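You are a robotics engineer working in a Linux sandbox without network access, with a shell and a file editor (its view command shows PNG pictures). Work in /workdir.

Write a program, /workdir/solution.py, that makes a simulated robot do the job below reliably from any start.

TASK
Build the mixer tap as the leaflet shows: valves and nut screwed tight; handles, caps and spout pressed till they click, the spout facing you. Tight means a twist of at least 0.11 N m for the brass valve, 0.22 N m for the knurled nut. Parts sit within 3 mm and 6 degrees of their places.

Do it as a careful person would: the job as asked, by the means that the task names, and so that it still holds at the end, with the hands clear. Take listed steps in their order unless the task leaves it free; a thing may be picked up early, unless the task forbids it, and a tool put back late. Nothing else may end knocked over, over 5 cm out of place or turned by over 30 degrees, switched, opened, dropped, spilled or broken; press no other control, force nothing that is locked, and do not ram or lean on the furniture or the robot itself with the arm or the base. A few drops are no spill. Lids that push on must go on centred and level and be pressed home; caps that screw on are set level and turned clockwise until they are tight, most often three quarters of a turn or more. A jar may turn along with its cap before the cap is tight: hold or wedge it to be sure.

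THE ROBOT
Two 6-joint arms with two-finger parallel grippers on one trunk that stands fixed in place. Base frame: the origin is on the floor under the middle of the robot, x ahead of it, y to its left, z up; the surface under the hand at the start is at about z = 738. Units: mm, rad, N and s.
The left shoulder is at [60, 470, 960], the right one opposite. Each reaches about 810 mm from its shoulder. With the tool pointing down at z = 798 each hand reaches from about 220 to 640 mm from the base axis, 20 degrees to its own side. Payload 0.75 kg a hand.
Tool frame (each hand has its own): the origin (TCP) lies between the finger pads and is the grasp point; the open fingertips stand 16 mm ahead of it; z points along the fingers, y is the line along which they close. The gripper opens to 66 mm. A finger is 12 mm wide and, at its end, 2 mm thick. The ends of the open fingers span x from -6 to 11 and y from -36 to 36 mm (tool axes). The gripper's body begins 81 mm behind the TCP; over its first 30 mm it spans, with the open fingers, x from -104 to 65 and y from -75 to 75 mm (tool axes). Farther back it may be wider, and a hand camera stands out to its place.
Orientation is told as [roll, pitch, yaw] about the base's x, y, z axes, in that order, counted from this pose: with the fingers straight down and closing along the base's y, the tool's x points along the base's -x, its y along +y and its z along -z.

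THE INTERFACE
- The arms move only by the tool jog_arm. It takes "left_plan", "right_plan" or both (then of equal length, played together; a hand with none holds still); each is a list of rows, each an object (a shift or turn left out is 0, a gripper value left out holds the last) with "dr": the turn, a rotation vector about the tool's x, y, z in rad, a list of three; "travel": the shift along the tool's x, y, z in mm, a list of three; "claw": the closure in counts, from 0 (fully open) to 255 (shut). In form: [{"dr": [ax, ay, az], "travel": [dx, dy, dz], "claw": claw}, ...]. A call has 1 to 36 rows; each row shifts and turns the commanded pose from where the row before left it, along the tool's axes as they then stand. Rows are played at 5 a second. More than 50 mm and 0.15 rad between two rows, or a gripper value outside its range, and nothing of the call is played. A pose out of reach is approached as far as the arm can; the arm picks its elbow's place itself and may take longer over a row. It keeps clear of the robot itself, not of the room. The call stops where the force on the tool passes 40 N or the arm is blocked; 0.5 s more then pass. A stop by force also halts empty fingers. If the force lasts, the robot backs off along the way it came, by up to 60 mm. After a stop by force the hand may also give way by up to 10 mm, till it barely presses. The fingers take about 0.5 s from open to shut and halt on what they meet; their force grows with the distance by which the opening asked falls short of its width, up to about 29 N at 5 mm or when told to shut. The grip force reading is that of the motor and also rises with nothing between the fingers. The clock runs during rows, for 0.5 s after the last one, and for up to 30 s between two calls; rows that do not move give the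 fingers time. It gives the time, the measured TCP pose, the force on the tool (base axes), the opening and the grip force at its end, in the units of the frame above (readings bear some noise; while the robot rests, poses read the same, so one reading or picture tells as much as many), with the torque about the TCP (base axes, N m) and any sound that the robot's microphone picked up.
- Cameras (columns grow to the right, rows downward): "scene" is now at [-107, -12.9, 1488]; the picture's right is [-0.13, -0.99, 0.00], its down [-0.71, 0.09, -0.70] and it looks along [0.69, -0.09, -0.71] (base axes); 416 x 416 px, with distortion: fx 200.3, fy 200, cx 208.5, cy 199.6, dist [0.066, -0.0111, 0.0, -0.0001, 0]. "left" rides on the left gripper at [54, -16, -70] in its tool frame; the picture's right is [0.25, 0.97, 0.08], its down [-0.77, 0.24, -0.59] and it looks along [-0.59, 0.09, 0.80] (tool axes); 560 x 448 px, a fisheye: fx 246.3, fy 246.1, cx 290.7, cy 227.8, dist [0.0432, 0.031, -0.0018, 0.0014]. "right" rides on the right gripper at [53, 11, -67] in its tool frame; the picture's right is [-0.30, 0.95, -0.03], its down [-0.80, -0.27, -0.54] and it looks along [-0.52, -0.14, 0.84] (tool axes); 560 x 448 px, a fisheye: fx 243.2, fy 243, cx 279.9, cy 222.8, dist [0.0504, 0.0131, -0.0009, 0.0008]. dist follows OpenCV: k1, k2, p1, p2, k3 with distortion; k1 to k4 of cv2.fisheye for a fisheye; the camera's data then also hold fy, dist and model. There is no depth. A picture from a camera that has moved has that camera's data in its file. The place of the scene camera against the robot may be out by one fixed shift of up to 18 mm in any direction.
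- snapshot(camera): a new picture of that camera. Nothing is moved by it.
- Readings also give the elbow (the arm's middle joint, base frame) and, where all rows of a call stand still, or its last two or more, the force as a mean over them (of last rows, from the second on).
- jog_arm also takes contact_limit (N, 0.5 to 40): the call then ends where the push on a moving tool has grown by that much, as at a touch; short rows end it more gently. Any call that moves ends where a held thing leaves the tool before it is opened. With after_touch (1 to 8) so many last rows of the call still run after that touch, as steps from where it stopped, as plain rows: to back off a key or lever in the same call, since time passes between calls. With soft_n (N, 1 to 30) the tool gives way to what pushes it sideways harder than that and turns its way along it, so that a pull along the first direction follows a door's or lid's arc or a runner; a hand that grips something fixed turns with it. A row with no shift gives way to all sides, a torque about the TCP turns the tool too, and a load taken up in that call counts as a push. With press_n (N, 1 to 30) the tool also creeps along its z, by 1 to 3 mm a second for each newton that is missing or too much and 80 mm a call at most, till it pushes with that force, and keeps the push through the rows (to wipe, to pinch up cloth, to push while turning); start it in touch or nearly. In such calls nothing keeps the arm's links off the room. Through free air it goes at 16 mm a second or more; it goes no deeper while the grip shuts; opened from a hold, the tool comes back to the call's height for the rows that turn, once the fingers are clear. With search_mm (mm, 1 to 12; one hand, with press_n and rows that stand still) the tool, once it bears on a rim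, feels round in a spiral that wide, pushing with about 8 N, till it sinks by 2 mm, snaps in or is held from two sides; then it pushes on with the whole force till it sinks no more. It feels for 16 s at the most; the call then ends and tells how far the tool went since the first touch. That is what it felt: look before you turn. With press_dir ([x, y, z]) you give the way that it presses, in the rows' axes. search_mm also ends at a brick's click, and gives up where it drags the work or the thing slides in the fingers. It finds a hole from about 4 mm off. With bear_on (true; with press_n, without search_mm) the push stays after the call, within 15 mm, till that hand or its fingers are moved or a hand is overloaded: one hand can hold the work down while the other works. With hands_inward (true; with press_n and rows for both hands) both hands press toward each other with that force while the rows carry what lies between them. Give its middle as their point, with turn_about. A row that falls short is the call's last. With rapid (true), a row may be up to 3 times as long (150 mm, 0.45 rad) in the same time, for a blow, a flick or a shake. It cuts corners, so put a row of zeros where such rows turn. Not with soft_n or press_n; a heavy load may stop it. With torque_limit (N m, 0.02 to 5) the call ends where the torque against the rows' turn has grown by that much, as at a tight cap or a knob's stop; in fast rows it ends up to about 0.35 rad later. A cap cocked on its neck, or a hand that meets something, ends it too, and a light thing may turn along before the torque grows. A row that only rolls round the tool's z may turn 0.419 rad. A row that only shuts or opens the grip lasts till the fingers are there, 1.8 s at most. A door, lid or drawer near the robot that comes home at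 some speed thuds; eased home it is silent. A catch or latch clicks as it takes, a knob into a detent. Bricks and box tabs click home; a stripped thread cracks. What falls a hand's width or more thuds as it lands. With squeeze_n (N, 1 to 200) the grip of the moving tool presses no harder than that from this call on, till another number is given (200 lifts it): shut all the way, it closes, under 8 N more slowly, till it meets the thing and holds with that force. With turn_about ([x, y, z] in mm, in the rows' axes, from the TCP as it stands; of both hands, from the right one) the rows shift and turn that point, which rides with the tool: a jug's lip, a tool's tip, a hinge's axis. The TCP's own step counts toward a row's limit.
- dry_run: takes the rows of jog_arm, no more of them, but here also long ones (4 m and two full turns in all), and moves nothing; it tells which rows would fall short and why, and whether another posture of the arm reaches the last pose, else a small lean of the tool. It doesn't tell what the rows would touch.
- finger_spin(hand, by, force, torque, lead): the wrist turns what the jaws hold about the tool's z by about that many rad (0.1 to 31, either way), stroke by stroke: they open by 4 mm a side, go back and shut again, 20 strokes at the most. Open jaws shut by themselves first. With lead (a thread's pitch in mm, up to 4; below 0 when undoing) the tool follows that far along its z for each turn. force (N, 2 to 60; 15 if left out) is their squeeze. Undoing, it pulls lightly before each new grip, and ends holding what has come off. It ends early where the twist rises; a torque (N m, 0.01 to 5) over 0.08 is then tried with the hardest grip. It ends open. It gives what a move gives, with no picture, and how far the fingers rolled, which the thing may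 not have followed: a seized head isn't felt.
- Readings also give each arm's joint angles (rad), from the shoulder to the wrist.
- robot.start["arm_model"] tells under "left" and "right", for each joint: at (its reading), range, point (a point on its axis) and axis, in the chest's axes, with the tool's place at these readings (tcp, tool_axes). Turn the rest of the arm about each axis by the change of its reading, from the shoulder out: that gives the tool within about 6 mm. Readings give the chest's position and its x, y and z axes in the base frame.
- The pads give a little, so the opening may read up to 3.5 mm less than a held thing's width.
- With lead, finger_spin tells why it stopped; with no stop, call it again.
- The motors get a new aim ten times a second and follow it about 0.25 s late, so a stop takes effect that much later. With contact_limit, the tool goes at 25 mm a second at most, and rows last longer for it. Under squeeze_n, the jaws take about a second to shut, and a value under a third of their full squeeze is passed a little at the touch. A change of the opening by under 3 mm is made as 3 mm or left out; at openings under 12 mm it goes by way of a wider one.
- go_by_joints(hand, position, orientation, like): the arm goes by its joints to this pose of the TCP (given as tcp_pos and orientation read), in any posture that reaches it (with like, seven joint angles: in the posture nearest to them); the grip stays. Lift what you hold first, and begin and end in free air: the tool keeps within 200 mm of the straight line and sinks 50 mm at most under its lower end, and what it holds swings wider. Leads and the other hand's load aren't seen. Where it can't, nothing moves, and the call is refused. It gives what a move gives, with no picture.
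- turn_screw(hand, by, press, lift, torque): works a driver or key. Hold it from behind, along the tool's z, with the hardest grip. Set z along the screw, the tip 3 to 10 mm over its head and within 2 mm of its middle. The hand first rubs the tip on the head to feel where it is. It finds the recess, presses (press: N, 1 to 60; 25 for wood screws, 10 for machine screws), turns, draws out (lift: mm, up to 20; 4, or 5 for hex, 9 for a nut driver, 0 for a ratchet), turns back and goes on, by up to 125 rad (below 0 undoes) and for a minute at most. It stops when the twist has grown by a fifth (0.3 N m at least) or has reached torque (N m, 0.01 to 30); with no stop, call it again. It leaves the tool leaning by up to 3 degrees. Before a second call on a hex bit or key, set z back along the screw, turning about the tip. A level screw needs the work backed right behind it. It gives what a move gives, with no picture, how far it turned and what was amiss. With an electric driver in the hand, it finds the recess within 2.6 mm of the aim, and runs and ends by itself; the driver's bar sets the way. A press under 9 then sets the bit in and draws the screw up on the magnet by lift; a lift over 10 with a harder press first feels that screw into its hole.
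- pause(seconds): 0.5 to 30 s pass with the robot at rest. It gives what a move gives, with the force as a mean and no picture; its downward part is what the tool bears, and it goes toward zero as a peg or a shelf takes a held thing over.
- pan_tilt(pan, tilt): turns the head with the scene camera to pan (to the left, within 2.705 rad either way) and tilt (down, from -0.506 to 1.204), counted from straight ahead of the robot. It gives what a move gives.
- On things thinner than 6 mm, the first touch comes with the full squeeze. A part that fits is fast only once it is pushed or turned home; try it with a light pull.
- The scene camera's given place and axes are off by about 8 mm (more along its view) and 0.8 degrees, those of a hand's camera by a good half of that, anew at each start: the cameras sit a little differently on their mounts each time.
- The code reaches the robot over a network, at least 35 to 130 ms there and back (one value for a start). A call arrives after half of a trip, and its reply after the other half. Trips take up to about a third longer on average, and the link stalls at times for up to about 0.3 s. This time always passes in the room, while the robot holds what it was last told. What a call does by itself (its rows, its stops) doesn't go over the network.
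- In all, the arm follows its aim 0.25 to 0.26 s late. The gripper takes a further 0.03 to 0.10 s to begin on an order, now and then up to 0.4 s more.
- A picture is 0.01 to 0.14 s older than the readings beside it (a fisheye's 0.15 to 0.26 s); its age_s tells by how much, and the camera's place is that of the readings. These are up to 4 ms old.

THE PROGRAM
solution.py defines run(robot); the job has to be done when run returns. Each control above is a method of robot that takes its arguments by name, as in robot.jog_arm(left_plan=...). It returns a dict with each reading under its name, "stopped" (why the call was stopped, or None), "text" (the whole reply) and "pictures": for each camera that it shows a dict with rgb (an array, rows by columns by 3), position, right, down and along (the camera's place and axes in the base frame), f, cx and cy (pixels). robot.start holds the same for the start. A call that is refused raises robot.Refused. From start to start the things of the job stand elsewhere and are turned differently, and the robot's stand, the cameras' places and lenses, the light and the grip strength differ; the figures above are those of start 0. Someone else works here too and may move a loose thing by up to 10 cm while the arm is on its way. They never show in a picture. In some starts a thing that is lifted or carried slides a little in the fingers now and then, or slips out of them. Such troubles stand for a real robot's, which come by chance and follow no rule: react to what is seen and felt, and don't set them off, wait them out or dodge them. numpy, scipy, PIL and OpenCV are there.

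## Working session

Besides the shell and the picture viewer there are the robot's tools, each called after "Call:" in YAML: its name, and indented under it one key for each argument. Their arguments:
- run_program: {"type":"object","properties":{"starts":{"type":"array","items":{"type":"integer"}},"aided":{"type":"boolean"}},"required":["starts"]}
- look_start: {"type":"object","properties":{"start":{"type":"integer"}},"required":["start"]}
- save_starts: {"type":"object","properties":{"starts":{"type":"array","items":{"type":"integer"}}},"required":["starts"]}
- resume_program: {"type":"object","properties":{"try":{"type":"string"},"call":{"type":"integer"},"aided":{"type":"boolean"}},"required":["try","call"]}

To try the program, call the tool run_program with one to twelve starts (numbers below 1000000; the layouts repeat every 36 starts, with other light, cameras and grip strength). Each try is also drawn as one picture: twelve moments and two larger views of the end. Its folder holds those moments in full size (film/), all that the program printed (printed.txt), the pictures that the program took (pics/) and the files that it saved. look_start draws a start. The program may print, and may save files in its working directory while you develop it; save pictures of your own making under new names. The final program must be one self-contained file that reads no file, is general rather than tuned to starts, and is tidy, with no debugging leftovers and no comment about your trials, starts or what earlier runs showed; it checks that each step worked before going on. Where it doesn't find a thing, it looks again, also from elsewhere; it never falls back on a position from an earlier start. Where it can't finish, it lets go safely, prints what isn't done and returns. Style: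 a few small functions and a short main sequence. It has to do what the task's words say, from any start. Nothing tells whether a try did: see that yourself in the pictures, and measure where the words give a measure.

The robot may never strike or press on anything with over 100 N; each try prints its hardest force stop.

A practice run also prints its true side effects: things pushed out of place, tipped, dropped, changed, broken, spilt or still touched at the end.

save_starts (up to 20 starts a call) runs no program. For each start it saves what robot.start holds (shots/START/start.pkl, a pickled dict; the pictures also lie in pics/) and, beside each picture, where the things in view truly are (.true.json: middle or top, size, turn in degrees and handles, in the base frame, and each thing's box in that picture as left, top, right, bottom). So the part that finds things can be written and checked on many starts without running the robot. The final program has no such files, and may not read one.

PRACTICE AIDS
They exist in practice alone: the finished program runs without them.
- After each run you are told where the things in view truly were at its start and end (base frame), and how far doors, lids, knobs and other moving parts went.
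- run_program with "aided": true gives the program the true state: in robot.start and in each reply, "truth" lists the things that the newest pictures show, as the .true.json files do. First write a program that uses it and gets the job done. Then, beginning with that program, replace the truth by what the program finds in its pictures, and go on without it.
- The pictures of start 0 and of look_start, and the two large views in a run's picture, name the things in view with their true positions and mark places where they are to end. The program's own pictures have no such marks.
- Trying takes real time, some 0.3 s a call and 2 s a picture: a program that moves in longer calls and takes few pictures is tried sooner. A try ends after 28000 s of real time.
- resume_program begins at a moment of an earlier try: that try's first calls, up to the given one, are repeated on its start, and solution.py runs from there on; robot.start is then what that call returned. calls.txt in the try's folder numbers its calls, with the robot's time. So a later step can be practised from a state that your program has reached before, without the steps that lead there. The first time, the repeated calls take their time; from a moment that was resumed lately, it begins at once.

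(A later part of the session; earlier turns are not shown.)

```bash
cd /workdir && cat src/a_geometry.py src/b_shapes.py src/c_pictures.py
```

```text
"""Build the mixer tap.

The board, the body and the parts are found by fitting their outlines to the pictures. The same
fits tell how far each arm's joint readings are off. Sizes are nominal: they are multiplied by one
common scale, which is measured as well. Units are mm, rad and N; poses are 4 x 4 matrices.
"""
from dataclasses import dataclass, replace
from itertools import combinations, product

import cv2
import numpy as np
from numpy import pi
from numpy.linalg import inv, norm
from scipy.spatial import ConvexHull
from scipy.spatial.transform import Rotation


class Failed(Exception):
    """A step did not work."""


# ---------------------------------------------------------------- poses

def pose(vector):
    """The pose with this rotation vector and shift."""
    out = np.eye(4)
    out[:3, :3] = cv2.Rodrigues(np.array(vector[:3], float))[0]
    out[:3, 3] = vector[3:]
    return out


def at(x, y, z):
    return pose([0, 0, 0, x, y, z])


def rx(angle):
    return pose([angle, 0, 0, 0, 0, 0])


def ry(angle):
    return pose([0, angle, 0, 0, 0, 0])


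def rz(angle):
    return pose([0, 0, angle, 0, 0, 0])


def scaled(scale):
    return np.diag([scale, scale, scale, 1.0])


def turn_of(frame):
    return Rotation.from_matrix(frame[:3, :3]).as_rotvec()


def yaw_of(frame):
    return np.arctan2(frame[1, 0], frame[0, 0])


def wrap(angle):
    return (angle + pi) % (2 * pi) - pi


def apply(frame, points):
    return np.asarray(points) @ frame[:3, :3].T + frame[:3, 3]


def between(start, end, share):
    """The pose that lies this share of the straight way from start to end."""
    return at(*(end - start)[:3, 3] * share) @ start @ pose([*turn_of(inv(start) @ end) * share, 0, 0, 0])


DOWN = ry(pi)
# ---------------------------------------------------------------- shapes

class Shape:
    """Convex solids and samples of their edges.

    A solid is (planes, middle, radius). A sample is a point, a tangent and two normals: it is
    part of the outline unless both normals face the eye or both face away.
    """

    def __init__(self, edges=(), solids=()):
        self.edges = np.reshape(edges, (-1, 4, 3))
        self.solids = list(solids)

    def __add__(self, other):
        return Shape(np.vstack([self.edges, other.edges]), self.solids + other.solids)

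    def moved(self, frame):
        scale, back = norm(frame[:3, 0]), inv(frame)
        edges = self.edges @ frame[:3, :3].T
        edges[:, 0] += frame[:3, 3]
        return Shape(edges, [(planes @ back * scale, apply(frame, middle), radius * scale)
                             for planes, middle, radius in self.solids])

    def hides(self, points, eye):
        hidden = np.zeros(len(points), bool)
        length = norm(eye - points, axis=1)
        ray = (eye - points) / length[:, None]
        for planes, middle, radius in self.solids:
            off = eye - middle
            near = np.flatnonzero(off @ off - (ray @ off) ** 2 < radius ** 2)
            if len(near):
                rate = ray[near] @ planes[:, :3].T + 1e-9
                cut = -(points[near] @ planes[:, :3].T + planes[:, 3] + 0.2) / rate
                leave = np.where(rate > 0, cut, length[near, None]).min(1)
                hidden[near] |= np.where(rate < 0, cut, 0).max(1) < leave
        return hidden

    def outline(self, eye):
        facing = ((eye - self.edges[:, :1]) * self.edges[:, 2:]).sum(2)
        edges = self.edges[facing.prod(1) <= 0]
        return edges[~self.hides(edges[:, 0], eye)]

    def distance(self, points, most=30):
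        """How far each point is at least from the solids."""
        gap = np.full(len(points), float(most))
        low, high = points.min(0), points.max(0)
        for planes, middle, radius in self.solids:
            if norm(middle - middle.clip(low, high)) < radius + most:
                near = ((points - middle) ** 2).sum(1) < (radius + most) ** 2
                outside = (points[near] @ planes[:, :3].T + planes[:, 3]).max(1)
                gap[near] = np.minimum(gap[near], outside)
        return gap


def solid(corners):
    corners = np.array(corners, float)
    middle = (corners.min(0) + corners.max(0)) / 2
    planes = np.unique(ConvexHull(corners).equations.round(4), axis=0)
    return Shape(solids=[(planes, middle, norm(corners - middle, axis=1).max())])


def line(start, end, step=4):
    way = np.subtract(end, start)
    count = max(1, int(norm(way) / step))
    return Shape([[start + way * (i + 0.5) / count, way / norm(way), 0 * way, 0 * way]
                  for i in range(count)])


def join(shapes):
    return sum(shapes, Shape())


def loop(corners, z, step=5):
    return join(line((*a, z), (*b, z), step) for a, b in zip(corners, np.roll(corners, 1, 0)))


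def oblong(x, y, half_x, half_y):
    return np.array([(-1, -1), (1, -1), (1, 1), (-1, 1)]) * (half_x, half_y) + (x, y)


def slab(corners, low, high, step):
    return solid([(*c, z) for c in corners for z in (low, high)]) + loop(corners, high, step)


def prism(corners, low, high, step):
    uprights = join(line((*c, low), (*c, high)) for c in corners)
    return slab(corners, low, high, step) + loop(corners, low, step) + uprights


def around(count, radius=1.0, z=0.0, phase=0.0):
    angle = np.arange(count) * 2 * pi / count + phase
    return np.c_[radius * np.cos(angle), radius * np.sin(angle), np.full(count, z)]


def rim(radius, z):
    count = int(np.clip(2.4 * radius, 14, 40))
    none = around(count, 0)
    return Shape(np.stack([around(count, radius, z), around(count, phase=pi / 2), none, none], 1))


def barrel(radius, low, high, step=3.5):
    """A cylinder with its two side lines."""
    count = max(1, int((high - low) / step))
    sides = [np.stack([around(48, radius, low + (high - low) * (i + 0.5) / count)]
                      + [around(48, phase=a) for a in (pi / 2, -pi / 48, pi / 48)], 1)
             for i in range(count)]
    return Shape(sides) + solid(np.vstack([around(20, radius, low), around(20, radius, high)]))


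def sleeve(radius, bore, low, high):
    return barrel(radius, low, high) + rim(radius, high) + rim(bore, high)


def board_shape():
    socket = sleeve(16.8, 10.1, 0, 13.5)
    cap_seat = barrel(13.2, 0, 12.2) + rim(13.2, 12.2)
    ring_seat = Shape(solids=barrel(17, 0, 8).solids)
    fixtures = [(socket, -190, 0), (socket, 190, 0), (cap_seat, -270, -95), (cap_seat, 270, -95),
                (ring_seat, -190, -95), (ring_seat, 190, -95),
                (barrel(8.6, 0, 14) + rim(8.6, 14), -275, -10),
                (barrel(16.8, 0, 30) + rim(16.8, 0) + rim(16.8, 30), 345, 20)]
    plate = oblong(0, 0, 390, 150)
    return (slab(plate, -12, 0, 12) + loop(plate, -12, 12)
            + join(shape.moved(at(x, y, 0)) for shape, x, y in fixtures))


def body_shape():
    deck = np.vstack([around(16, 27, phase=-pi / 2)[:9, :2] + (83, 0),
                      [(-100, 27), (-107, 24), (-110, 17), (-110, -17), (-107, -24), (-100, -27)]])
    ends = join(sleeve(13.3, 9.9, 50, 61).moved(at(x, 0, 0)) + loop(oblong(x, -42, 25, 9), 24.8)
                for x in (-80, 80))
    return (prism(oblong(0, 0, 129.8, 54.8), 0.2, 24.3, 7) + slab(deck, 24, 48.7, 8)
            + sleeve(16, 13.2, 50, 84.6) + ends)


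def handle_shape():
    spoke = barrel(3.4, 12, 19) + barrel(5.4, 20, 25) + barrel(3.8, 25, 28)
    return (sleeve(12, 6.6, 0, 25) + rim(12, 0)
            + join(spoke.moved(rz(i * pi / 2) @ at(0, 0, 17) @ ry(pi / 2)) for i in range(4)))


def spout_shape():
    bend = join(barrel(9.5, -7.5, 7.5).moved(at(0, -48, 129.5) @ rx(a) @ at(0, 48, 0))
                for a in (np.arange(10) + 0.5) * pi / 10)
    outlet = (barrel(9.5, 100, 129.5) + rim(9.5, 100)).moved(at(0, -96, 0))
    return (barrel(9.2, 0, 25) + barrel(13, 25, 29) + rim(13, 27) + barrel(9.5, 29, 129.5)
            + bend + outlet)


SHAPES = {
    "board": board_shape(),
    "body": body_shape(),
    "ring": barrel(22.7, 0, 7) + rim(22.7, 0) + rim(22.7, 7) + rim(21.3, 9) + rim(14, 9),
    "valve": (barrel(8.9, 0, 11) + rim(8.7, 0) + prism(around(6, 12.7)[:, :2], 11, 25.5, 3.5)
              + barrel(7.9, 26, 31) + rim(7.9, 31) + barrel(3.9, 31, 54) + rim(3.7, 54)),
    "cover": barrel(18.4, 0, 25) + rim(18.5, 0) + rim(18.4, 25) + rim(15.3, 28) + rim(4.5, 28),
    "bush": (barrel(12.4, 0, 20) + rim(12.4, 0) + rim(9.7, 0) + rim(16, 20)
             + sleeve(16, 9.7, 20, 28)),
    "nut": barrel(21.3, 0, 22) + rim(21.3, 0) + rim(17, 0) + rim(19.7, 24.5) + rim(10.5, 24.5),
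    "handle": handle_shape(),
    "cap": barrel(6, 0, 4.3) + rim(6, 0) + barrel(10.3, 4.3, 12.5) + rim(10.3, 4.3) + rim(10.3, 12.5),
    "spout": spout_shape(),
}

# One finger in the tool frame, with y counted from its pad: two solids and its sharpest edges.
FINGER = [[(8.5, 0, 16), (8.5, 1.8, 16), (-1, 0, 16), (-1, 1.8, 16),
           (-27, 7, -54), (22, 7, -54), (20, 27, -41), (-22, 27, -41)],
          [(16, 19, -23), (18, 33, -28), (22, 42, -42), (24, 42, -85), (24, 7, -85),
           (-30, 7, -85), (-30, 42, -85), (-27, 7, -50), (-22, 40, -42), (-17, 19, -23)]]
FINGER_SOLID = join(solid(corners) for corners in FINGER)
FINGER_BACK = line((8.7, 2.6, 14), (17.1, 20.5, -27))
FINGER_PAD = line((7.5, 0.1, 15.9), (0, -0.2, 15.1), 1.8) + line((-1.6, 0, 14), (-26.1, 6.9, -53.9))


def finger_frames(width):
    return [np.diag([1.0, side, 1, 1]) @ at(0, width / 2, 0) for side in (-1, 1)]
# ---------------------------------------------------------------- fitting outlines to pictures

def sample(image, pixels, how=cv2.INTER_LINEAR):
    where = pixels.astype("f4").reshape(len(pixels), -1, 2)
    return cv2.remap(image, where, None, how).reshape(pixels.shape[:-1] + image.shape[2:])


class View:
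    """A picture, the pose of its camera and the shape of whatever rides in front of that."""

    def __init__(self, picture):
        self.lens = picture
        self.image = cv2.GaussianBlur(picture["rgb"].astype("f4"), (0, 0), 0.6)
        axes = np.transpose([picture["right"], picture["down"], picture["along"]])
        self.frame = pose([*turn_of(axes), *picture["position"]])
        self.cover = Shape()
        self.edge_maps = {}

    @property
    def eye(self):
        return self.frame[:3, 3]

    def project(self, points):
        """The pixels of points in the camera's frame."""
        lens, k = self.lens, self.lens["dist"]
        off = np.hypot(points[..., 0], points[..., 1]) + 1e-9
        r = np.arctan2(off, points[..., 2])
        if lens["model"] != "fisheye":
            r, k = np.tan(r.clip(0, 1.05)), (k[0], k[1], k[4], 0)
        s = r * r
        r = r * (1 + s * (k[0] + s * (k[1] + s * (k[2] + s * k[3]))))
        return points[..., :2] * (r / off)[..., None] * (lens["f"], lens["fy"]) + (lens["cx"], lens["cy"])

    def shows(self, points, others=Shape()):
        local = apply(inv(self.frame), points)
        pixels = self.project(local)
        shown = ((pixels > 4) & (pixels < np.subtract(self.image.shape[1::-1], 5))).all(1)
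        shown &= local[:, 2] > 0.47 * norm(local, axis=1)
        shown[shown] = ~(self.cover + others).hides(points[shown], self.eye)
        return shown

    def colours(self, points):
        return sample(self.image, self.project(apply(inv(self.frame), points)))

    def outline(self, shape, frame, others=Shape()):
        """The samples of a shape's edges that this picture should show."""
        edges = shape.outline(apply(inv(frame), self.eye))
        return edges[self.shows(apply(frame, edges[:, 0]), others)]

    def edge_map(self, blur):
        """Strength and doubled direction of the edge at each pixel."""
        if blur not in self.edge_maps:
            image = cv2.GaussianBlur(np.log(self.image + 15), (0, 0), blur)
            gx, gy = cv2.Sobel(image, -1, 1, 0) * blur, cv2.Sobel(image, -1, 0, 1) * blur
            field = np.stack([(gx * gx - gy * gy).sum(2), 2 * (gx * gy).sum(2)], 2)
            self.edge_maps[blur] = field / (norm(field, axis=2, keepdims=True) + 0.7)
        return self.edge_maps[blur]

    def crossings(self, pixels, normals, reach):
        """Offsets and strengths (0 to 1) of the four best edges along each normal."""
        steps = np.arange(-reach - 1.5, reach + 1.6, 0.5)
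        beside = np.array([-1.5, 0, 1.5])[:, None] * (normals[:, None, None, ::-1] * (1, -1))
        across = pixels[:, None] + steps[:, None] * normals[:, None]
        strip = sample(self.image, across[:, :, None] + beside, cv2.INTER_CUBIC)
        strip /= strip.mean((1, 2, 3), keepdims=True) + 15
        jump = (strip[:, 4:] - strip[:, :-4]).mean(2)
        size = np.sqrt(jump.mean(2) ** 2 + 4 * jump.var(2))
        askew = np.abs((strip[:, 3:-3, 2] - strip[:, 3:-3, 0]).mean(2))
        before, here, after = size[:, :-2], size[:, 1:-1], size[:, 2:]
        peak = (here > before) & (here >= after)
        strength = peak * (here - 0.47 * askew).clip(0) ** 2
        offset = steps[3:-3] + peak * (before - after) / np.minimum(before + after - 2 * here, -1e-6) / 4
        best = np.argsort(-strength, 1)[:, :4]
        return (np.take_along_axis(offset, best, 1),
                np.take_along_axis(strength / (strength + 0.15 ** 2), best, 1))


class Fit:
    """Finds the numbers x for which outlines fall on the edges in pictures.

    outlines holds pairs of a view and edge samples; frames(x) gives for each pair the samples'
    frame as seen from the camera. mean and spread (a covariance) are what is known beforehand.
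    """

    def __init__(self, outlines, frames, mean, spread):
        self.outlines, self.frames = outlines, frames
        self.mean, self.spread = np.array(mean, float), spread
        self.x, self.covariance = self.mean, spread
        self.found = [np.zeros(len(edges)) for _, edges in outlines]

    @property
    def support(self):
        """The share of the samples that lie on an edge."""
        return sum(f.sum() for f in self.found) / (sum(map(len, self.found)) + 5)

    def linear(self, x):
        frames = np.array([self.frames(x + d) for d in 1e-4 * np.eye(len(x) + 1, len(x), -1)])
        for i, (view, edges) in enumerate(self.outlines):
            if len(edges):
                turned = edges[:, 0] @ frames[:, i, :3, :3].transpose(0, 2, 1)
                pixels = view.project(turned + frames[:, i, None, :3, 3])
                along = view.project(apply(frames[0, i], edges[:, 0] + 0.2 * edges[:, 1])) - pixels[0]
                normals = along[:, ::-1] * (1, -1) / (norm(along, axis=1, keepdims=True) + 1e-12)
                yield i, view, pixels[0], normals, (pixels[1:] - pixels[0]) / 1e-4

    def guesses(self, count, blur):
        """Random draws of x, the best matching first, and how well they match."""
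        draws = np.random.default_rng(0).standard_normal((count, len(self.mean)))
        draws = (draws @ np.linalg.cholesky(self.spread).T).astype("f4")
        score, total = np.zeros(count), 5
        for _, view, pixels, normals, slopes in self.linear(self.mean):
            some = slice(None, None, 1 + len(pixels) // 150)
            (nx, ny), slopes = normals[some].T, slopes[:, some].astype("f4")
            seen = sample(view.edge_map(blur), pixels[some].astype("f4") + np.tensordot(draws, slopes, 1))
            score += seen.reshape(count, -1) @ np.c_[nx * nx - ny * ny, 2 * nx * ny].astype("f4").ravel()
            total += len(nx)
        order = np.argsort(-score)
        return self.mean + draws[order], score[order] / total

    def refine(self, x, reaches=(8, 4, 2)):
        known = inv(self.spread)
        for reach in reaches:
            rows = [(np.full(len(pixels), i), (slopes * normals).sum(2).T,
                     *view.crossings(pixels, normals, reach))
                    for i, view, pixels, normals, slopes in self.linear(x)]
            if not rows:
                return self
            owner, slope, offset, strength = map(np.concatenate, zip(*rows))
            step = np.zeros(len(x))
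            for sigma in np.geomspace(0.6, 0.25, 6) * reach:
                miss = offset - (slope @ step)[:, None]
                weight = strength * np.exp(-0.5 * (miss / sigma) ** 2)
                weight /= (weight.sum(1, keepdims=True) + 0.15) * 6 * sigma ** 2
                certainty = slope.T @ (slope * weight.sum(1)[:, None]) + known
                pull = slope.T @ (weight * miss).sum(1) + known @ (self.mean - x - step)
                step += np.linalg.solve(certainty, pull)
            x = x + step
        found = (np.sqrt(strength) * np.exp(-0.5 * miss ** 2)).max(1)
        self.x, self.covariance = x, inv((certainty + certainty.T) / 2)
        self.found = [found[owner == i] for i in range(len(self.outlines))]
        return self

    def search(self, count, tries=4, blur=2.0):
        """The best of the fits that start from the best guesses."""
        starts = [self.mean, *self.guesses(count, blur)[0][:tries]]
        fits = [Fit(self.outlines, self.frames, self.mean, self.spread).refine(x) for x in starts]
        return max(fits, key=lambda fit: fit.support)


def spread_of(*sigmas):
    return np.diag(np.square(np.hstack(sigmas)))


def fit_mount(views, widths, mount):
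    """Where a hand's camera truly sits, from pictures of its own fingers."""
    outlines = []
    for view, width in zip(views, widths):
        for frame in finger_frames(width):
            pad_shows = apply(inv(frame), mount[:3, 3])[1] < -10
            finger = FINGER_BACK + FINGER_PAD if pad_shows else FINGER_BACK
            outlines.append((view, finger.moved(frame).edges))
    fit = Fit(outlines, lambda x: [inv(mount @ pose(x))] * len(outlines), np.zeros(6),
              spread_of([0.007] * 3, 3, 3, 8)).search(20000, 8)
    return mount @ pose(fit.x), fit.support
```

```bash
cd /workdir && cat src/d_arm.py src/e_world.py src/f_finding.py
```

```text
# ---------------------------------------------------------------- arms

UPPER_ARM, FOREARM, WRIST = (59.55, 0, 300), 300, 199.7
JOINT_RANGE = np.array([(-2.5, 2.5), (-0.9, 1.17), (0.42, 2.7), (-2.2, 2.2), (0.3, 2.12), (-3, 3)])
JOINT_STIFFNESS = 170e3
WIDEST = 66
REST = {"travel": [0, 0, 0]}


def lattice(xs, ys, zs):
    return np.array(list(product(xs, ys, zs)), float)


GRIPPER_POINTS = np.vstack([lattice(np.linspace(-27, 25, 5), np.linspace(-76, 76, 11), (-97, -73)),
                            lattice(np.linspace(-104, -44, 5), (-24, -8, 8, 24), (-135, -115, -95)),
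                            lattice((38, 53, 68), np.linspace(-30, 30, 5), (-82, -58)),
                            lattice((-38, 0, 38), (-38, 0, 38), (-130, -165, -200, -235))])
TRUNK = solid(lattice((0, 180), (-700, 700), (600, 836)))
FOREARM_POINTS = lattice([28], (-28, 0, 28), range(75, 301, 25))
FINGER_POINTS = np.unique(np.vstack([np.linspace(a, b, 7) for a, b in combinations(FINGER[0], 2)]
                                    + [FINGER[1]]).round(), axis=0)


def hand_points(width):
    return np.vstack([GRIPPER_POINTS] + [apply(f, FINGER_POINTS) for f in finger_frames(width)])


class Arm:
    """One arm. Its true joint angles are the readings plus a bias that the pictures reveal.

    The joints stick, so each is aimed ahead of its goal by the friction in the way it is to move.
    """

    def __init__(self, robot, side):
        self.robot, self.side = robot, side
        self.sign = 1 if side == "left" else -1
        self.shoulder = np.array([60.0, 470 * self.sign, 960])
        self.home = at(270, 470 * self.sign, 1020) @ DOWN
        self.bias, self.trim, self.lead = np.zeros(6), np.zeros((2, 6)), np.zeros(6)
        self.read(robot.start)
        self.aim = self.angles
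        self.mount = inv(self.tool) @ View(robot.start["pictures"][side]).frame
        self.held, self.hold, self.busy = None, np.eye(4), False

    @property
    def joints(self):
        return self.angles + self.bias

    @property
    def tool(self):
        return self.forward(self.joints)

    def elbow(self, q):
        return pose([0, 0, q[0], *self.shoulder]) @ ry(q[1]) @ pose([0, q[2], 0, *UPPER_ARM])

    def forward(self, q):
        return self.elbow(q) @ pose([0, 0, q[3], 0, 0, FOREARM]) @ ry(q[4]) @ pose([0, 0, q[5], 0, 0, WRIST])

    def hull(self, q, points):
        """Where these points of the tool frame and the forearm's underside are."""
        return np.vstack([apply(self.forward(q), points), apply(self.elbow(q), FOREARM_POINTS)])

    def gaps(self, q, points, obstacles, most=20):
        """The hull's distances from the obstacles and, by the readings, from the robot's own trunk."""
        return np.minimum(obstacles.distance(self.hull(q, points), most),
                          TRUNK.distance(self.hull(q - self.bias, points), most))

    def inverse(self, tool):
        """The joint angles for a pose, or for a stack of poses."""
        x, y, z = np.moveaxis(tool[..., :3, 3] - WRIST * tool[..., :3, 2] - self.shoulder, -1, 0)
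        upper, kink = norm(UPPER_ARM), np.arctan2(UPPER_ARM[0], UPPER_ARM[2])
        bend = np.arccos(np.clip((x * x + y * y + z * z - upper ** 2 - FOREARM ** 2)
                                 / (2 * upper * FOREARM), -1, 1))
        swing = np.arctan2(y, x)
        lean = (np.arctan2(np.hypot(x, y), z)
                - np.arctan2(FOREARM * np.sin(bend), upper + FOREARM * np.cos(bend)))
        ahead, left, up, _ = np.moveaxis(tool, (-2, -1), (0, 1))
        level = (ahead + 1j * left) * np.exp(-1j * swing)
        steep = (up + 1j * level.real) * np.exp(-1j * (lean + bend))
        return np.stack([swing, lean - kink, bend + kink, np.arctan2(level[2].imag, steep[2].imag),
                         np.arccos(steep[2].real.clip(-1, 1)),
                         np.arctan2(steep[1].real, -steep[0].real)], -1)

    def reaches(self, tool):
        q = self.inverse(tool)
        inside = (q - self.bias > JOINT_RANGE[:, 0]) & (q - self.bias < JOINT_RANGE[:, 1])
        return (inside & (np.abs(q) < 3.06)).all(-1)

    def read(self, reply):
        turn = Rotation.from_euler("xyz", reply[f"{self.side}_orientation"]).as_rotvec()
        self.angles = self.inverse(pose([*turn, *reply[f"{self.side}_tcp_pos"]]) @ DOWN)
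        self.posture = list(reply[f"{self.side}_joint angles"])
        self.width = reply[f"{self.side}_width"]
        self.force = np.array(reply[f"{self.side}_contact_force"])
        self.twist = reply[f"{self.side}_wrist_torque"][2]
        self.stopped, self.text = reply.get("stopped"), reply["text"]
        if self.stopped:
            self.aim = self.angles

    def anchor(self):
        """Command the present pose outright, so that the aim is known. Needs free air."""
        self.aim = self.angles + self.friction(self.angles)[0]
        aim = self.forward(self.aim) @ DOWN
        angles = Rotation.from_matrix(aim[:3, :3]).as_euler("xyz")
        self.read(self.robot.go_by_joints(hand=self.side, position=list(aim[:3, 3]),
                                          orientation=list(angles), like=self.posture))

    def jog(self, rows, **options):
        for first in range(0, len(rows), 36):
            plan = {f"{self.side}_plan": rows[first:first + 36]}
            self.read(self.robot.jog_arm(**plan, **options))
            if self.stopped:
                return

    def rows_to(self, aim):
        start, end = self.forward(self.aim), self.forward(aim)
        turn, way = turn_of(inv(start) @ end), (inv(start) @ end)[:3, 3]
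        count = 1 + int(max(norm(turn) / 0.145, norm(way) / 48))
        self.aim = aim
        return [{"dr": list(turn / count),
                 "travel": list(apply(pose([*(-turn * i / count), 0, 0, 0]), way / count))}
                for i in range(count)]

    def friction(self, q):
        """Middle and half width of the band within which the aim does not move a joint."""
        reach = norm(self.forward(q)[:2, 3] - self.shoulder[:2])
        return self.trim + np.array([(0, 2 - 0.054 * reach, -4, 0, 0, 0),
                                     (3, 8 + 0.019 * reach, 7, 2, 3.5, 2)]) / 1000

    def give(self, q, push):
        """How far the aim must lie beyond these angles for the tool to push down that hard."""
        height = np.array([self.forward(q + d)[2, 3] for d in 1e-4 * np.eye(7, 6, -1)])
        return push * (height[0] - height[1:]) / 1e-4 / JOINT_STIFFNESS

    def rows_along(self, path, push):
        """Rows that lead through these joint angles, and come to rest."""
        last, rows = self.joints, []
        middle, band = self.friction(last)
        self.lead = ((self.aim - self.angles - middle) / band).clip(-1, 1)
        for q in path:
            middle, band = self.friction(q)
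            self.lead, last = (self.lead + (q - last) / 0.001).clip(-1, 1), q
            rows += self.rows_to(q - self.bias + middle + self.lead * band + self.give(q, push))
        return rows + [REST] * 2

    def follow(self, path, push=None):
        """Go through these joint angles. With no push given, the way is free: learn from the miss."""
        self.jog(self.rows_along(path, push or 0))
        if push is None:
            if self.stopped:
                raise Failed("the arm met something")
            miss = (path[-1] - self.joints).clip(-0.008, 0.008) * (np.abs(self.lead) > 0.9)
            self.trim += 0.3 * miss, np.maximum(0.15 * miss * self.lead, 0.001 - self.friction(path[-1])[1])

    def straight(self, start, end, step):
        count = 1 + int(max(norm((end - start)[:3, 3]), 300 * norm(turn_of(inv(start) @ end))) / step)
        return [self.inverse(between(start, end, (i + 1) / count)) for i in range(count)]

    def move(self, goal, step=8, push=None):
        self.follow(self.straight(self.tool, goal, step), push)

    def run_in(self, start, goal, push=None):
        """Go to start, and from there to the goal with each joint moving steadily one way."""
        first, last = self.inverse(start), self.inverse(goal)
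        before = first - np.copysign(0.004, last - first + 1e-4)
        self.follow(self.straight(self.tool, start, 8) + [before, before, first]
                    + self.straight(start, goal, 3), push)

    def settle(self, start, goal, within):
        """Repeat a run-in until it ends that near the goal."""
        for _ in range(4):
            self.run_in(start, goal)
            miss = apply(goal, (0, 0, 20)) - apply(self.tool, (0, 0, 20))
            if norm(miss * (1, 1, 0.5)) < within:
                return

    def roll(self, angle, step, **options):
        count = 1 + int(abs(angle) / step)
        self.aim = self.aim + (0, 0, 0, 0, 0, angle)
        self.jog([{"dr": [0, 0, angle / count]}] * count, **options)

    def relax(self):
        self.jog(self.rows_to(self.angles + self.friction(self.angles)[0]))

    def open(self, width=WIDEST):
        self.jog([{"claw": int(np.clip((WIDEST - width) / WIDEST * 255, 0, 255))}, REST])

    def shut(self):
        self.open(0)

    def view(self):
        return View(self.robot.snapshot(camera=self.side)["pictures"][self.side])
# ---------------------------------------------------------------- the work place

BOARD, SCALE, BODY = slice(12, 16), 16, slice(17, 20)
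TABLE = solid(lattice((-900, 900), (-500, 500), (-60, -12)))
LEAFLET = solid([(x, y, z) for x in (-300, 300)
                 for y, z in ((185, -12), (265, 260), (450, 260), (450, -12))])
SPOUT_SPACE = solid(lattice((-16, 16), (-110, 12), (95, 190)))


@dataclass(eq=False)
class Part:
    """seat is its pose on the body, once it is there; fast tells that it is screwed or pressed home."""
    kind: str
    frame: np.ndarray
    red: bool = False
    seat: np.ndarray = None
    fast: bool = False


def flat(x, y, z, yaw, scale=1.0):
    return pose([0, 0, yaw, x, y, z]) @ scaled(scale)


def find_flat(view, kind, places, sigmas):
    """The best fit of a level thing near any of these (x, y, z, yaw, scale)."""
    def fit_at(place):
        return Fit([(view, view.outline(SHAPES[kind], flat(*place)))],
                   lambda x: [inv(view.frame) @ flat(*x)], place, spread_of(sigmas))
    guesses = [pair for place in places for pair in list(zip(*fit_at(place).guesses(5000, 1.4)))[:3]]
    guesses.sort(key=lambda pair: -pair[1])
    return max((fit_at(x).refine(x, (5, 3, 2)) for x, _ in guesses[:16]), key=lambda fit: fit.support)


class World:
    """What is known: a Kalman filter over both arms' biases, board, scale and body, and the parts."""

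    def __init__(self, robot):
        self.robot = robot
        self.arms = [Arm(robot, "left"), Arm(robot, "right")]
        self.state = np.zeros(20)
        self.spread = np.zeros((20, 20))
        self.parts = []
        self.berth = None

    @property
    def scale(self):
        return self.state[SCALE]

    @property
    def board(self):
        return flat(*self.state[BOARD])

    @property
    def body(self):
        x, y, yaw = self.state[BODY]
        return flat(x, y, self.board[2, 3], yaw)

    def at(self, x, y, z):
        """A shift by nominal lengths."""
        return at(x * self.scale, y * self.scale, z * self.scale)

    def shape(self, kind, frame):
        return SHAPES[kind].moved(frame @ scaled(self.scale))

    def standing(self, *but):
        """The parts that no hand holds, but for the named ones."""
        return [part for part in self.parts if part not in (*but, *(arm.held for arm in self.arms))]

    def solids(self, *but):
        """All that stands on the table, but for the named things."""
        things = [(kind, getattr(self, kind)) for kind in ("board", "body") if kind not in but]
        things += [(part.kind, part.frame) for part in self.standing(*but)]
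        return Shape(solids=[piece for thing in things for piece in self.shape(*thing).solids])

    def obstacles(self, *but):
        spouts = [SPOUT_SPACE.moved(part.frame) for part in self.standing(*but) if part.kind == "spout"]
        return join([self.solids(*but), (TABLE + LEAFLET).moved(self.board if self.berth is None else self.berth), *spouts])

    def overview(self):
        """Start afresh: find the board and the body roughly, with the head's camera."""
        view = View(self.robot.snapshot(camera="scene")["pictures"]["scene"])
        places = [(x, y, 750, -pi / 2, 0.96) for x in (380, 480, 580) for y in range(-240, 241, 120)]
        board = find_flat(view, "board", places, (40, 50, 3, 0.1, 0.025))
        x, y, z, _, scale = board.x
        body = find_flat(view, "body", [(x, y, z, i * pi / 12, scale) for i in range(24)],
                         (60, 90, 0.1, 0.1, 0.001))
        hot, cold = view.colours(apply(flat(*body.x), [(-80, -42, 24), (80, -42, 24)])) @ (1, 0, -1)
        self.state[12:] = *board.x, *body.x[:2], body.x[3] + pi * (cold > hot)
        bias = [0.018, 0.008, 0.008, 0.045, 0.035, 0.055]
        self.spread = spread_of(bias, bias, 20, 18, 8, 0.02, 0.025, 20, 18, 0.03)
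        self.spread[[12, 13, 17, 18], [17, 18, 12, 13]] = 380, 310, 380, 310
        return min(board.support, body.support) > 0.5

    def shifted(self, board, body):
        """Take note that the board and the body were moved to about there."""
        state = self.state.copy()
        state[[12, 13, 15]], state[BODY] = [(*frame[:2, 3], yaw_of(frame)) for frame in (board, body)]
        self.adopt(state, self.spread + spread_of(np.zeros(12), 3, 3, 0, 0.01, 0, 4, 4, 0.04))

    def adopt(self, state, spread):
        """Take on a new estimate; the parts on the board and on the body go along."""
        before = inv(self.board)
        self.state, self.spread = state, spread
        for part in self.parts:
            if part.seat is not None:
                part.frame = self.body @ part.seat
            elif (np.abs(apply(before, middle_of(self, part))[:2]) < np.multiply((390, 150), self.scale)).all():
                part.frame = self.board @ before @ part.frame

    def locate(self, arm, view, wide):
        """Work out where a hand's picture was taken, and learn from it. False if it can't."""
        own = slice(0, 6) if arm is self.arms[0] else slice(6, 12)

        def place(bias):
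            tool = arm.forward(arm.angles + bias)
            view.frame = tool @ arm.mount
            view.cover = join(FINGER_SOLID.moved(tool @ frame @ at(dx, dy, 0))
                              for frame in finger_frames(arm.width) for dx, dy in ((1, 1), (-1, -1)))
            if arm.held:
                view.cover += self.shape(arm.held.kind, tool @ arm.hold @ at(0, 0, -1) @ scaled(1.08))

        def frames(x):
            camera = inv(arm.forward(arm.angles + x[own] + x[20:]) @ arm.mount)
            return [camera @ flat(*x[12:17]), camera @ flat(x[17], x[18], x[14], x[19], x[SCALE])]

        def amiss(found):
            return len(found) > 80 and found.mean() < 0.3

        place(self.state[own])
        outlines = [(view, view.outline(SHAPES[kind], frame @ scaled(self.scale), self.solids(kind)))
                    for kind, frame in (("board", self.board), ("body", self.body))]
        spread = spread_of(np.zeros(12), 0.5, 0.5, 0, 0.001, 0, 1.5, 1.5, 0.01, [0.003] * 3, [0.005] * 3)
        spread[:20, :20] += self.spread
        fit = Fit(outlines, frames, np.r_[self.state, np.zeros(6)], spread)
        fit = fit.search(20000, 6) if wide else fit.search(500, 1)
        for i, shift in enumerate(((22, 22, 0, 0.035, 0, 0, 0, 0), (0, 0, 0, 0, 0, 20, 20, 0.12))):
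            if wide and amiss(fit.found[i]):
                loose = spread_of(np.zeros(12), shift, np.zeros(6))
                moved = Fit(outlines, frames, fit.x, fit.covariance + loose).search(20000, 6)
                fit = Fit(outlines, frames, fit.mean, fit.spread + loose).refine(moved.x)
        view.fit = fit
        if fit.support < 0.4 or any(map(amiss, fit.found)):
            return False
        self.adopt(fit.x[:20], fit.covariance[:20, :20])
        arm.bias = fit.x[own] + fit.x[20:]
        place(arm.bias)
        return True

    def look(self, arm, wide=False):
        view = arm.view()
        view.located = self.locate(arm, view, wide) or (not wide and self.locate(arm, view, True))
        return view

    def load_points(self, arm):
        """Points on the hand and on what it holds, in the tool frame."""
        points = hand_points(arm.width)
        if arm.held:
            edges = self.shape(arm.held.kind, arm.hold).edges
            points = np.vstack([points, edges[::len(edges) // 200 * 2 + 1, 0]])
        return points

    def route(self, arm, goal):
        """Joint angles that lead up, across and down to the goal without touching anything."""
        obstacles, points, start = self.obstacles(), self.load_points(arm), arm.tool
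        limits = (JOINT_RANGE + arm.bias[:, None]).T

        def gap(q):
            return arm.gaps(q, points, obstacles).min()

        def climb(tool, top):
            least = min(6, gap(arm.inverse(tool)) - 1)
            for step in np.vstack([(0, 0, 0), around(8, 35, 8), around(8, 80, 8)]):
                beside = at(*step) @ tool
                path = [arm.inverse(tool)] + arm.straight(tool, beside, 12) * bool(step.any())
                path = np.clip(path + arm.straight(beside, at(0, 0, top - beside[2, 3]) @ beside, 20), *limits)
                if all(gap(q) > least for q in path):
                    return list(path)
            return None

        def across(first, last, least):
            way = (arm.forward(last) - arm.forward(first))[:3, 3]
            path = np.linspace(first, last, 3 + 2 * int(max(np.abs(last - first).max() / 0.11, norm(way) / 32)))
            return list(path[2::2]) if all(gap(q) > least for q in path) else None

        ends = arm.joints, np.clip(arm.inverse(goal), *limits)
        near = min(17, *(gap(q) - 1 for q in ends))
        path = near >= 10 and across(*ends, near)
        for rise in (15, 40, 70, 110, 160, 220):
            if not path:
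                up, down = (climb(tool, max(start[2, 3], goal[2, 3]) + rise) for tool in (start, goal))
                over = up and down and across(up[-1], down[-1], 17)
                path = over and up[1:] + over[:-1] + down[::-1]
        return path

    def travel(self, arm, goal):
        """Bring an arm to the goal, after sending the other one out of its way."""
        for other in self.arms:
            if other is not arm and goal is not arm.home and not other.busy and norm((other.tool - other.home)[:3, 3]) > 60:
                self.travel(other, other.home)
        path = self.route(arm, goal)
        if path is None:
            raise Failed("no free way for the arm")
        arm.follow(path)
# ---------------------------------------------------------------- finding the parts

@dataclass
class Kind:
    """What the hands need to know of one kind of part.

    grips: pairs of a height at which it can be held and its width there. sides: its symmetry.
    entry, rest, level: the height of its foot over the board where it first meets the tap,
    where it comes to rest by itself, and where it is home.
    """
    count: int
    height: float
    grips: tuple
    sides: int
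    entry: float
    rest: float
    level: float
    twist: float = 0
    press_width: float = None
    clicks: bool = False


KINDS = {
    "ring": Kind(2, 9, ((6.5, 45.4), (2.5, 45.4)), 24, 61, 50.4, 50.4),
    "valve": Kind(2, 54, ((18.5, 25.4),), 6, 61, 57.4, 51.2, twist=0.25),
    "cover": Kind(2, 28, ((17, 37),), 24, 81, 59.5, 59.5),
    "bush": Kind(1, 28, ((24, 32), (9, 24.8)), 24, 84.6, 76.6, 64.5, press_width=24),
    "nut": Kind(1, 24.5, ((13, 42.6),), 24, 92.5, 77.6, 73, twist=0.42),
    "handle": Kind(2, 25, ((20, 24), (8, 24)), 4, 105, 89.5, 88.5, press_width=17, clicks=True),
    "cap": Kind(2, 15, ((11, 20.6), (7, 20.6)), 24, 113.5, 109.8, 108.8, press_width=5, clicks=True),
    "spout": Kind(1, 187, ((120, 19), (70, 19)), 1, 98, 69.5, 68.5, clicks=True),
}


def fit_part(world, kind, frame, pivot, views, sigmas, others=Shape()):
    """A fit of a part's turn about the pivot and of its shift, and the pose for its result."""
    size, about = scaled(world.scale), inv(at(*pivot)) @ frame
    cameras = [inv(view.frame) for view in views]

    def placed(x):
        return at(*pivot) @ pose(x) @ about

    outlines = [(view, view.outline(SHAPES[kind], frame @ size, others)) for view in views]
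    return Fit(outlines, lambda x: cameras @ (placed(x) @ size), np.zeros(6), spread_of(sigmas)), placed


def middle_of(world, part):
    return apply(part.frame, (0, 0, KINDS[part.kind].height * world.scale / 2))


def refit(world, part, views, sigmas):
    """Bring a part's pose up to date; tells how well it matches."""
    for share in (1, 0.3):
        fit, placed = fit_part(world, part.kind, part.frame, middle_of(world, part), views,
                               np.multiply(sigmas, share), world.solids(part))
        fit = fit.search(3000, 3, 1.5)
        part.frame = placed(fit.x)
    return fit.support


def refit_hold(world, arm, view):
    """See how the held part sits in the fingers; tells how well it matches."""
    own = View(view.lens)
    own.frame = arm.mount
    own.cover = join(FINGER_SOLID.moved(frame @ at(dx, 0, 0.5))
                     for frame in finger_frames(arm.width) for dx in (-1, 1))
    fit, placed = fit_part(world, arm.held.kind, arm.hold, PINCH, [own], (0.015, 0.06, 0.03, 2, 0.5, 1.5))
    fit = fit.search(3000, 3)
    arm.hold = placed(fit.x)
    return fit.support


def calibrate(world, arm):
    """Bring an arm home, and find its camera's true seat."""
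    arm.anchor()
    arm.move(arm.home, 35)
    views, widths = [], []
    for width in (20, 50, WIDEST):
        arm.open(width)
        views.append(arm.view())
        widths.append(arm.width)
    arm.mount, support = fit_mount(views, widths, arm.mount)
    return support


def viewpoint(world, arm, target, distance, yaw):
    """A free pose from which the hand's camera sees the target, turned by about this yaw."""
    obstacles, points = world.obstacles(), world.load_points(arm)
    ahead = np.arctan2(*(target - arm.shoulder)[1::-1])
    choices = product((0, 30, 60, 100, 150), (0, 0.25, 0.5, 0.75), np.arange(-4, 5) * 0.4)
    for more, lean, turn in sorted(choices, key=lambda c: c[0] / 60 + 2 * c[1] + abs(c[2])):
        tool = (at(*target) @ rz(ahead) @ ry(-lean) @ rz(yaw + turn - ahead) @ DOWN
                @ at(distance / 8 - 35, 0, -distance - more))
        if arm.reaches(tool) and obstacles.distance(apply(tool, points)).min() > 25 and world.route(arm, tool):
            return tool
    return None


def survey(world, yaw=0):
    """Pictures of the whole board from both hands."""
    views = []
    for arm in world.arms:
        for x, y in ((90, 0), (30, -130), (200, -130), (380, -130), (420, 0), (250, 0), (360, 120),
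                     (190, 120), (30, 120)):
            tool = viewpoint(world, arm, apply(world.board, (-arm.sign * x, y, 0)), 150, -arm.sign * yaw)
            if tool is not None:
                world.travel(arm, tool)
                views.append(world.look(arm, wide=True))
    return [view for view in views if view.located]
```

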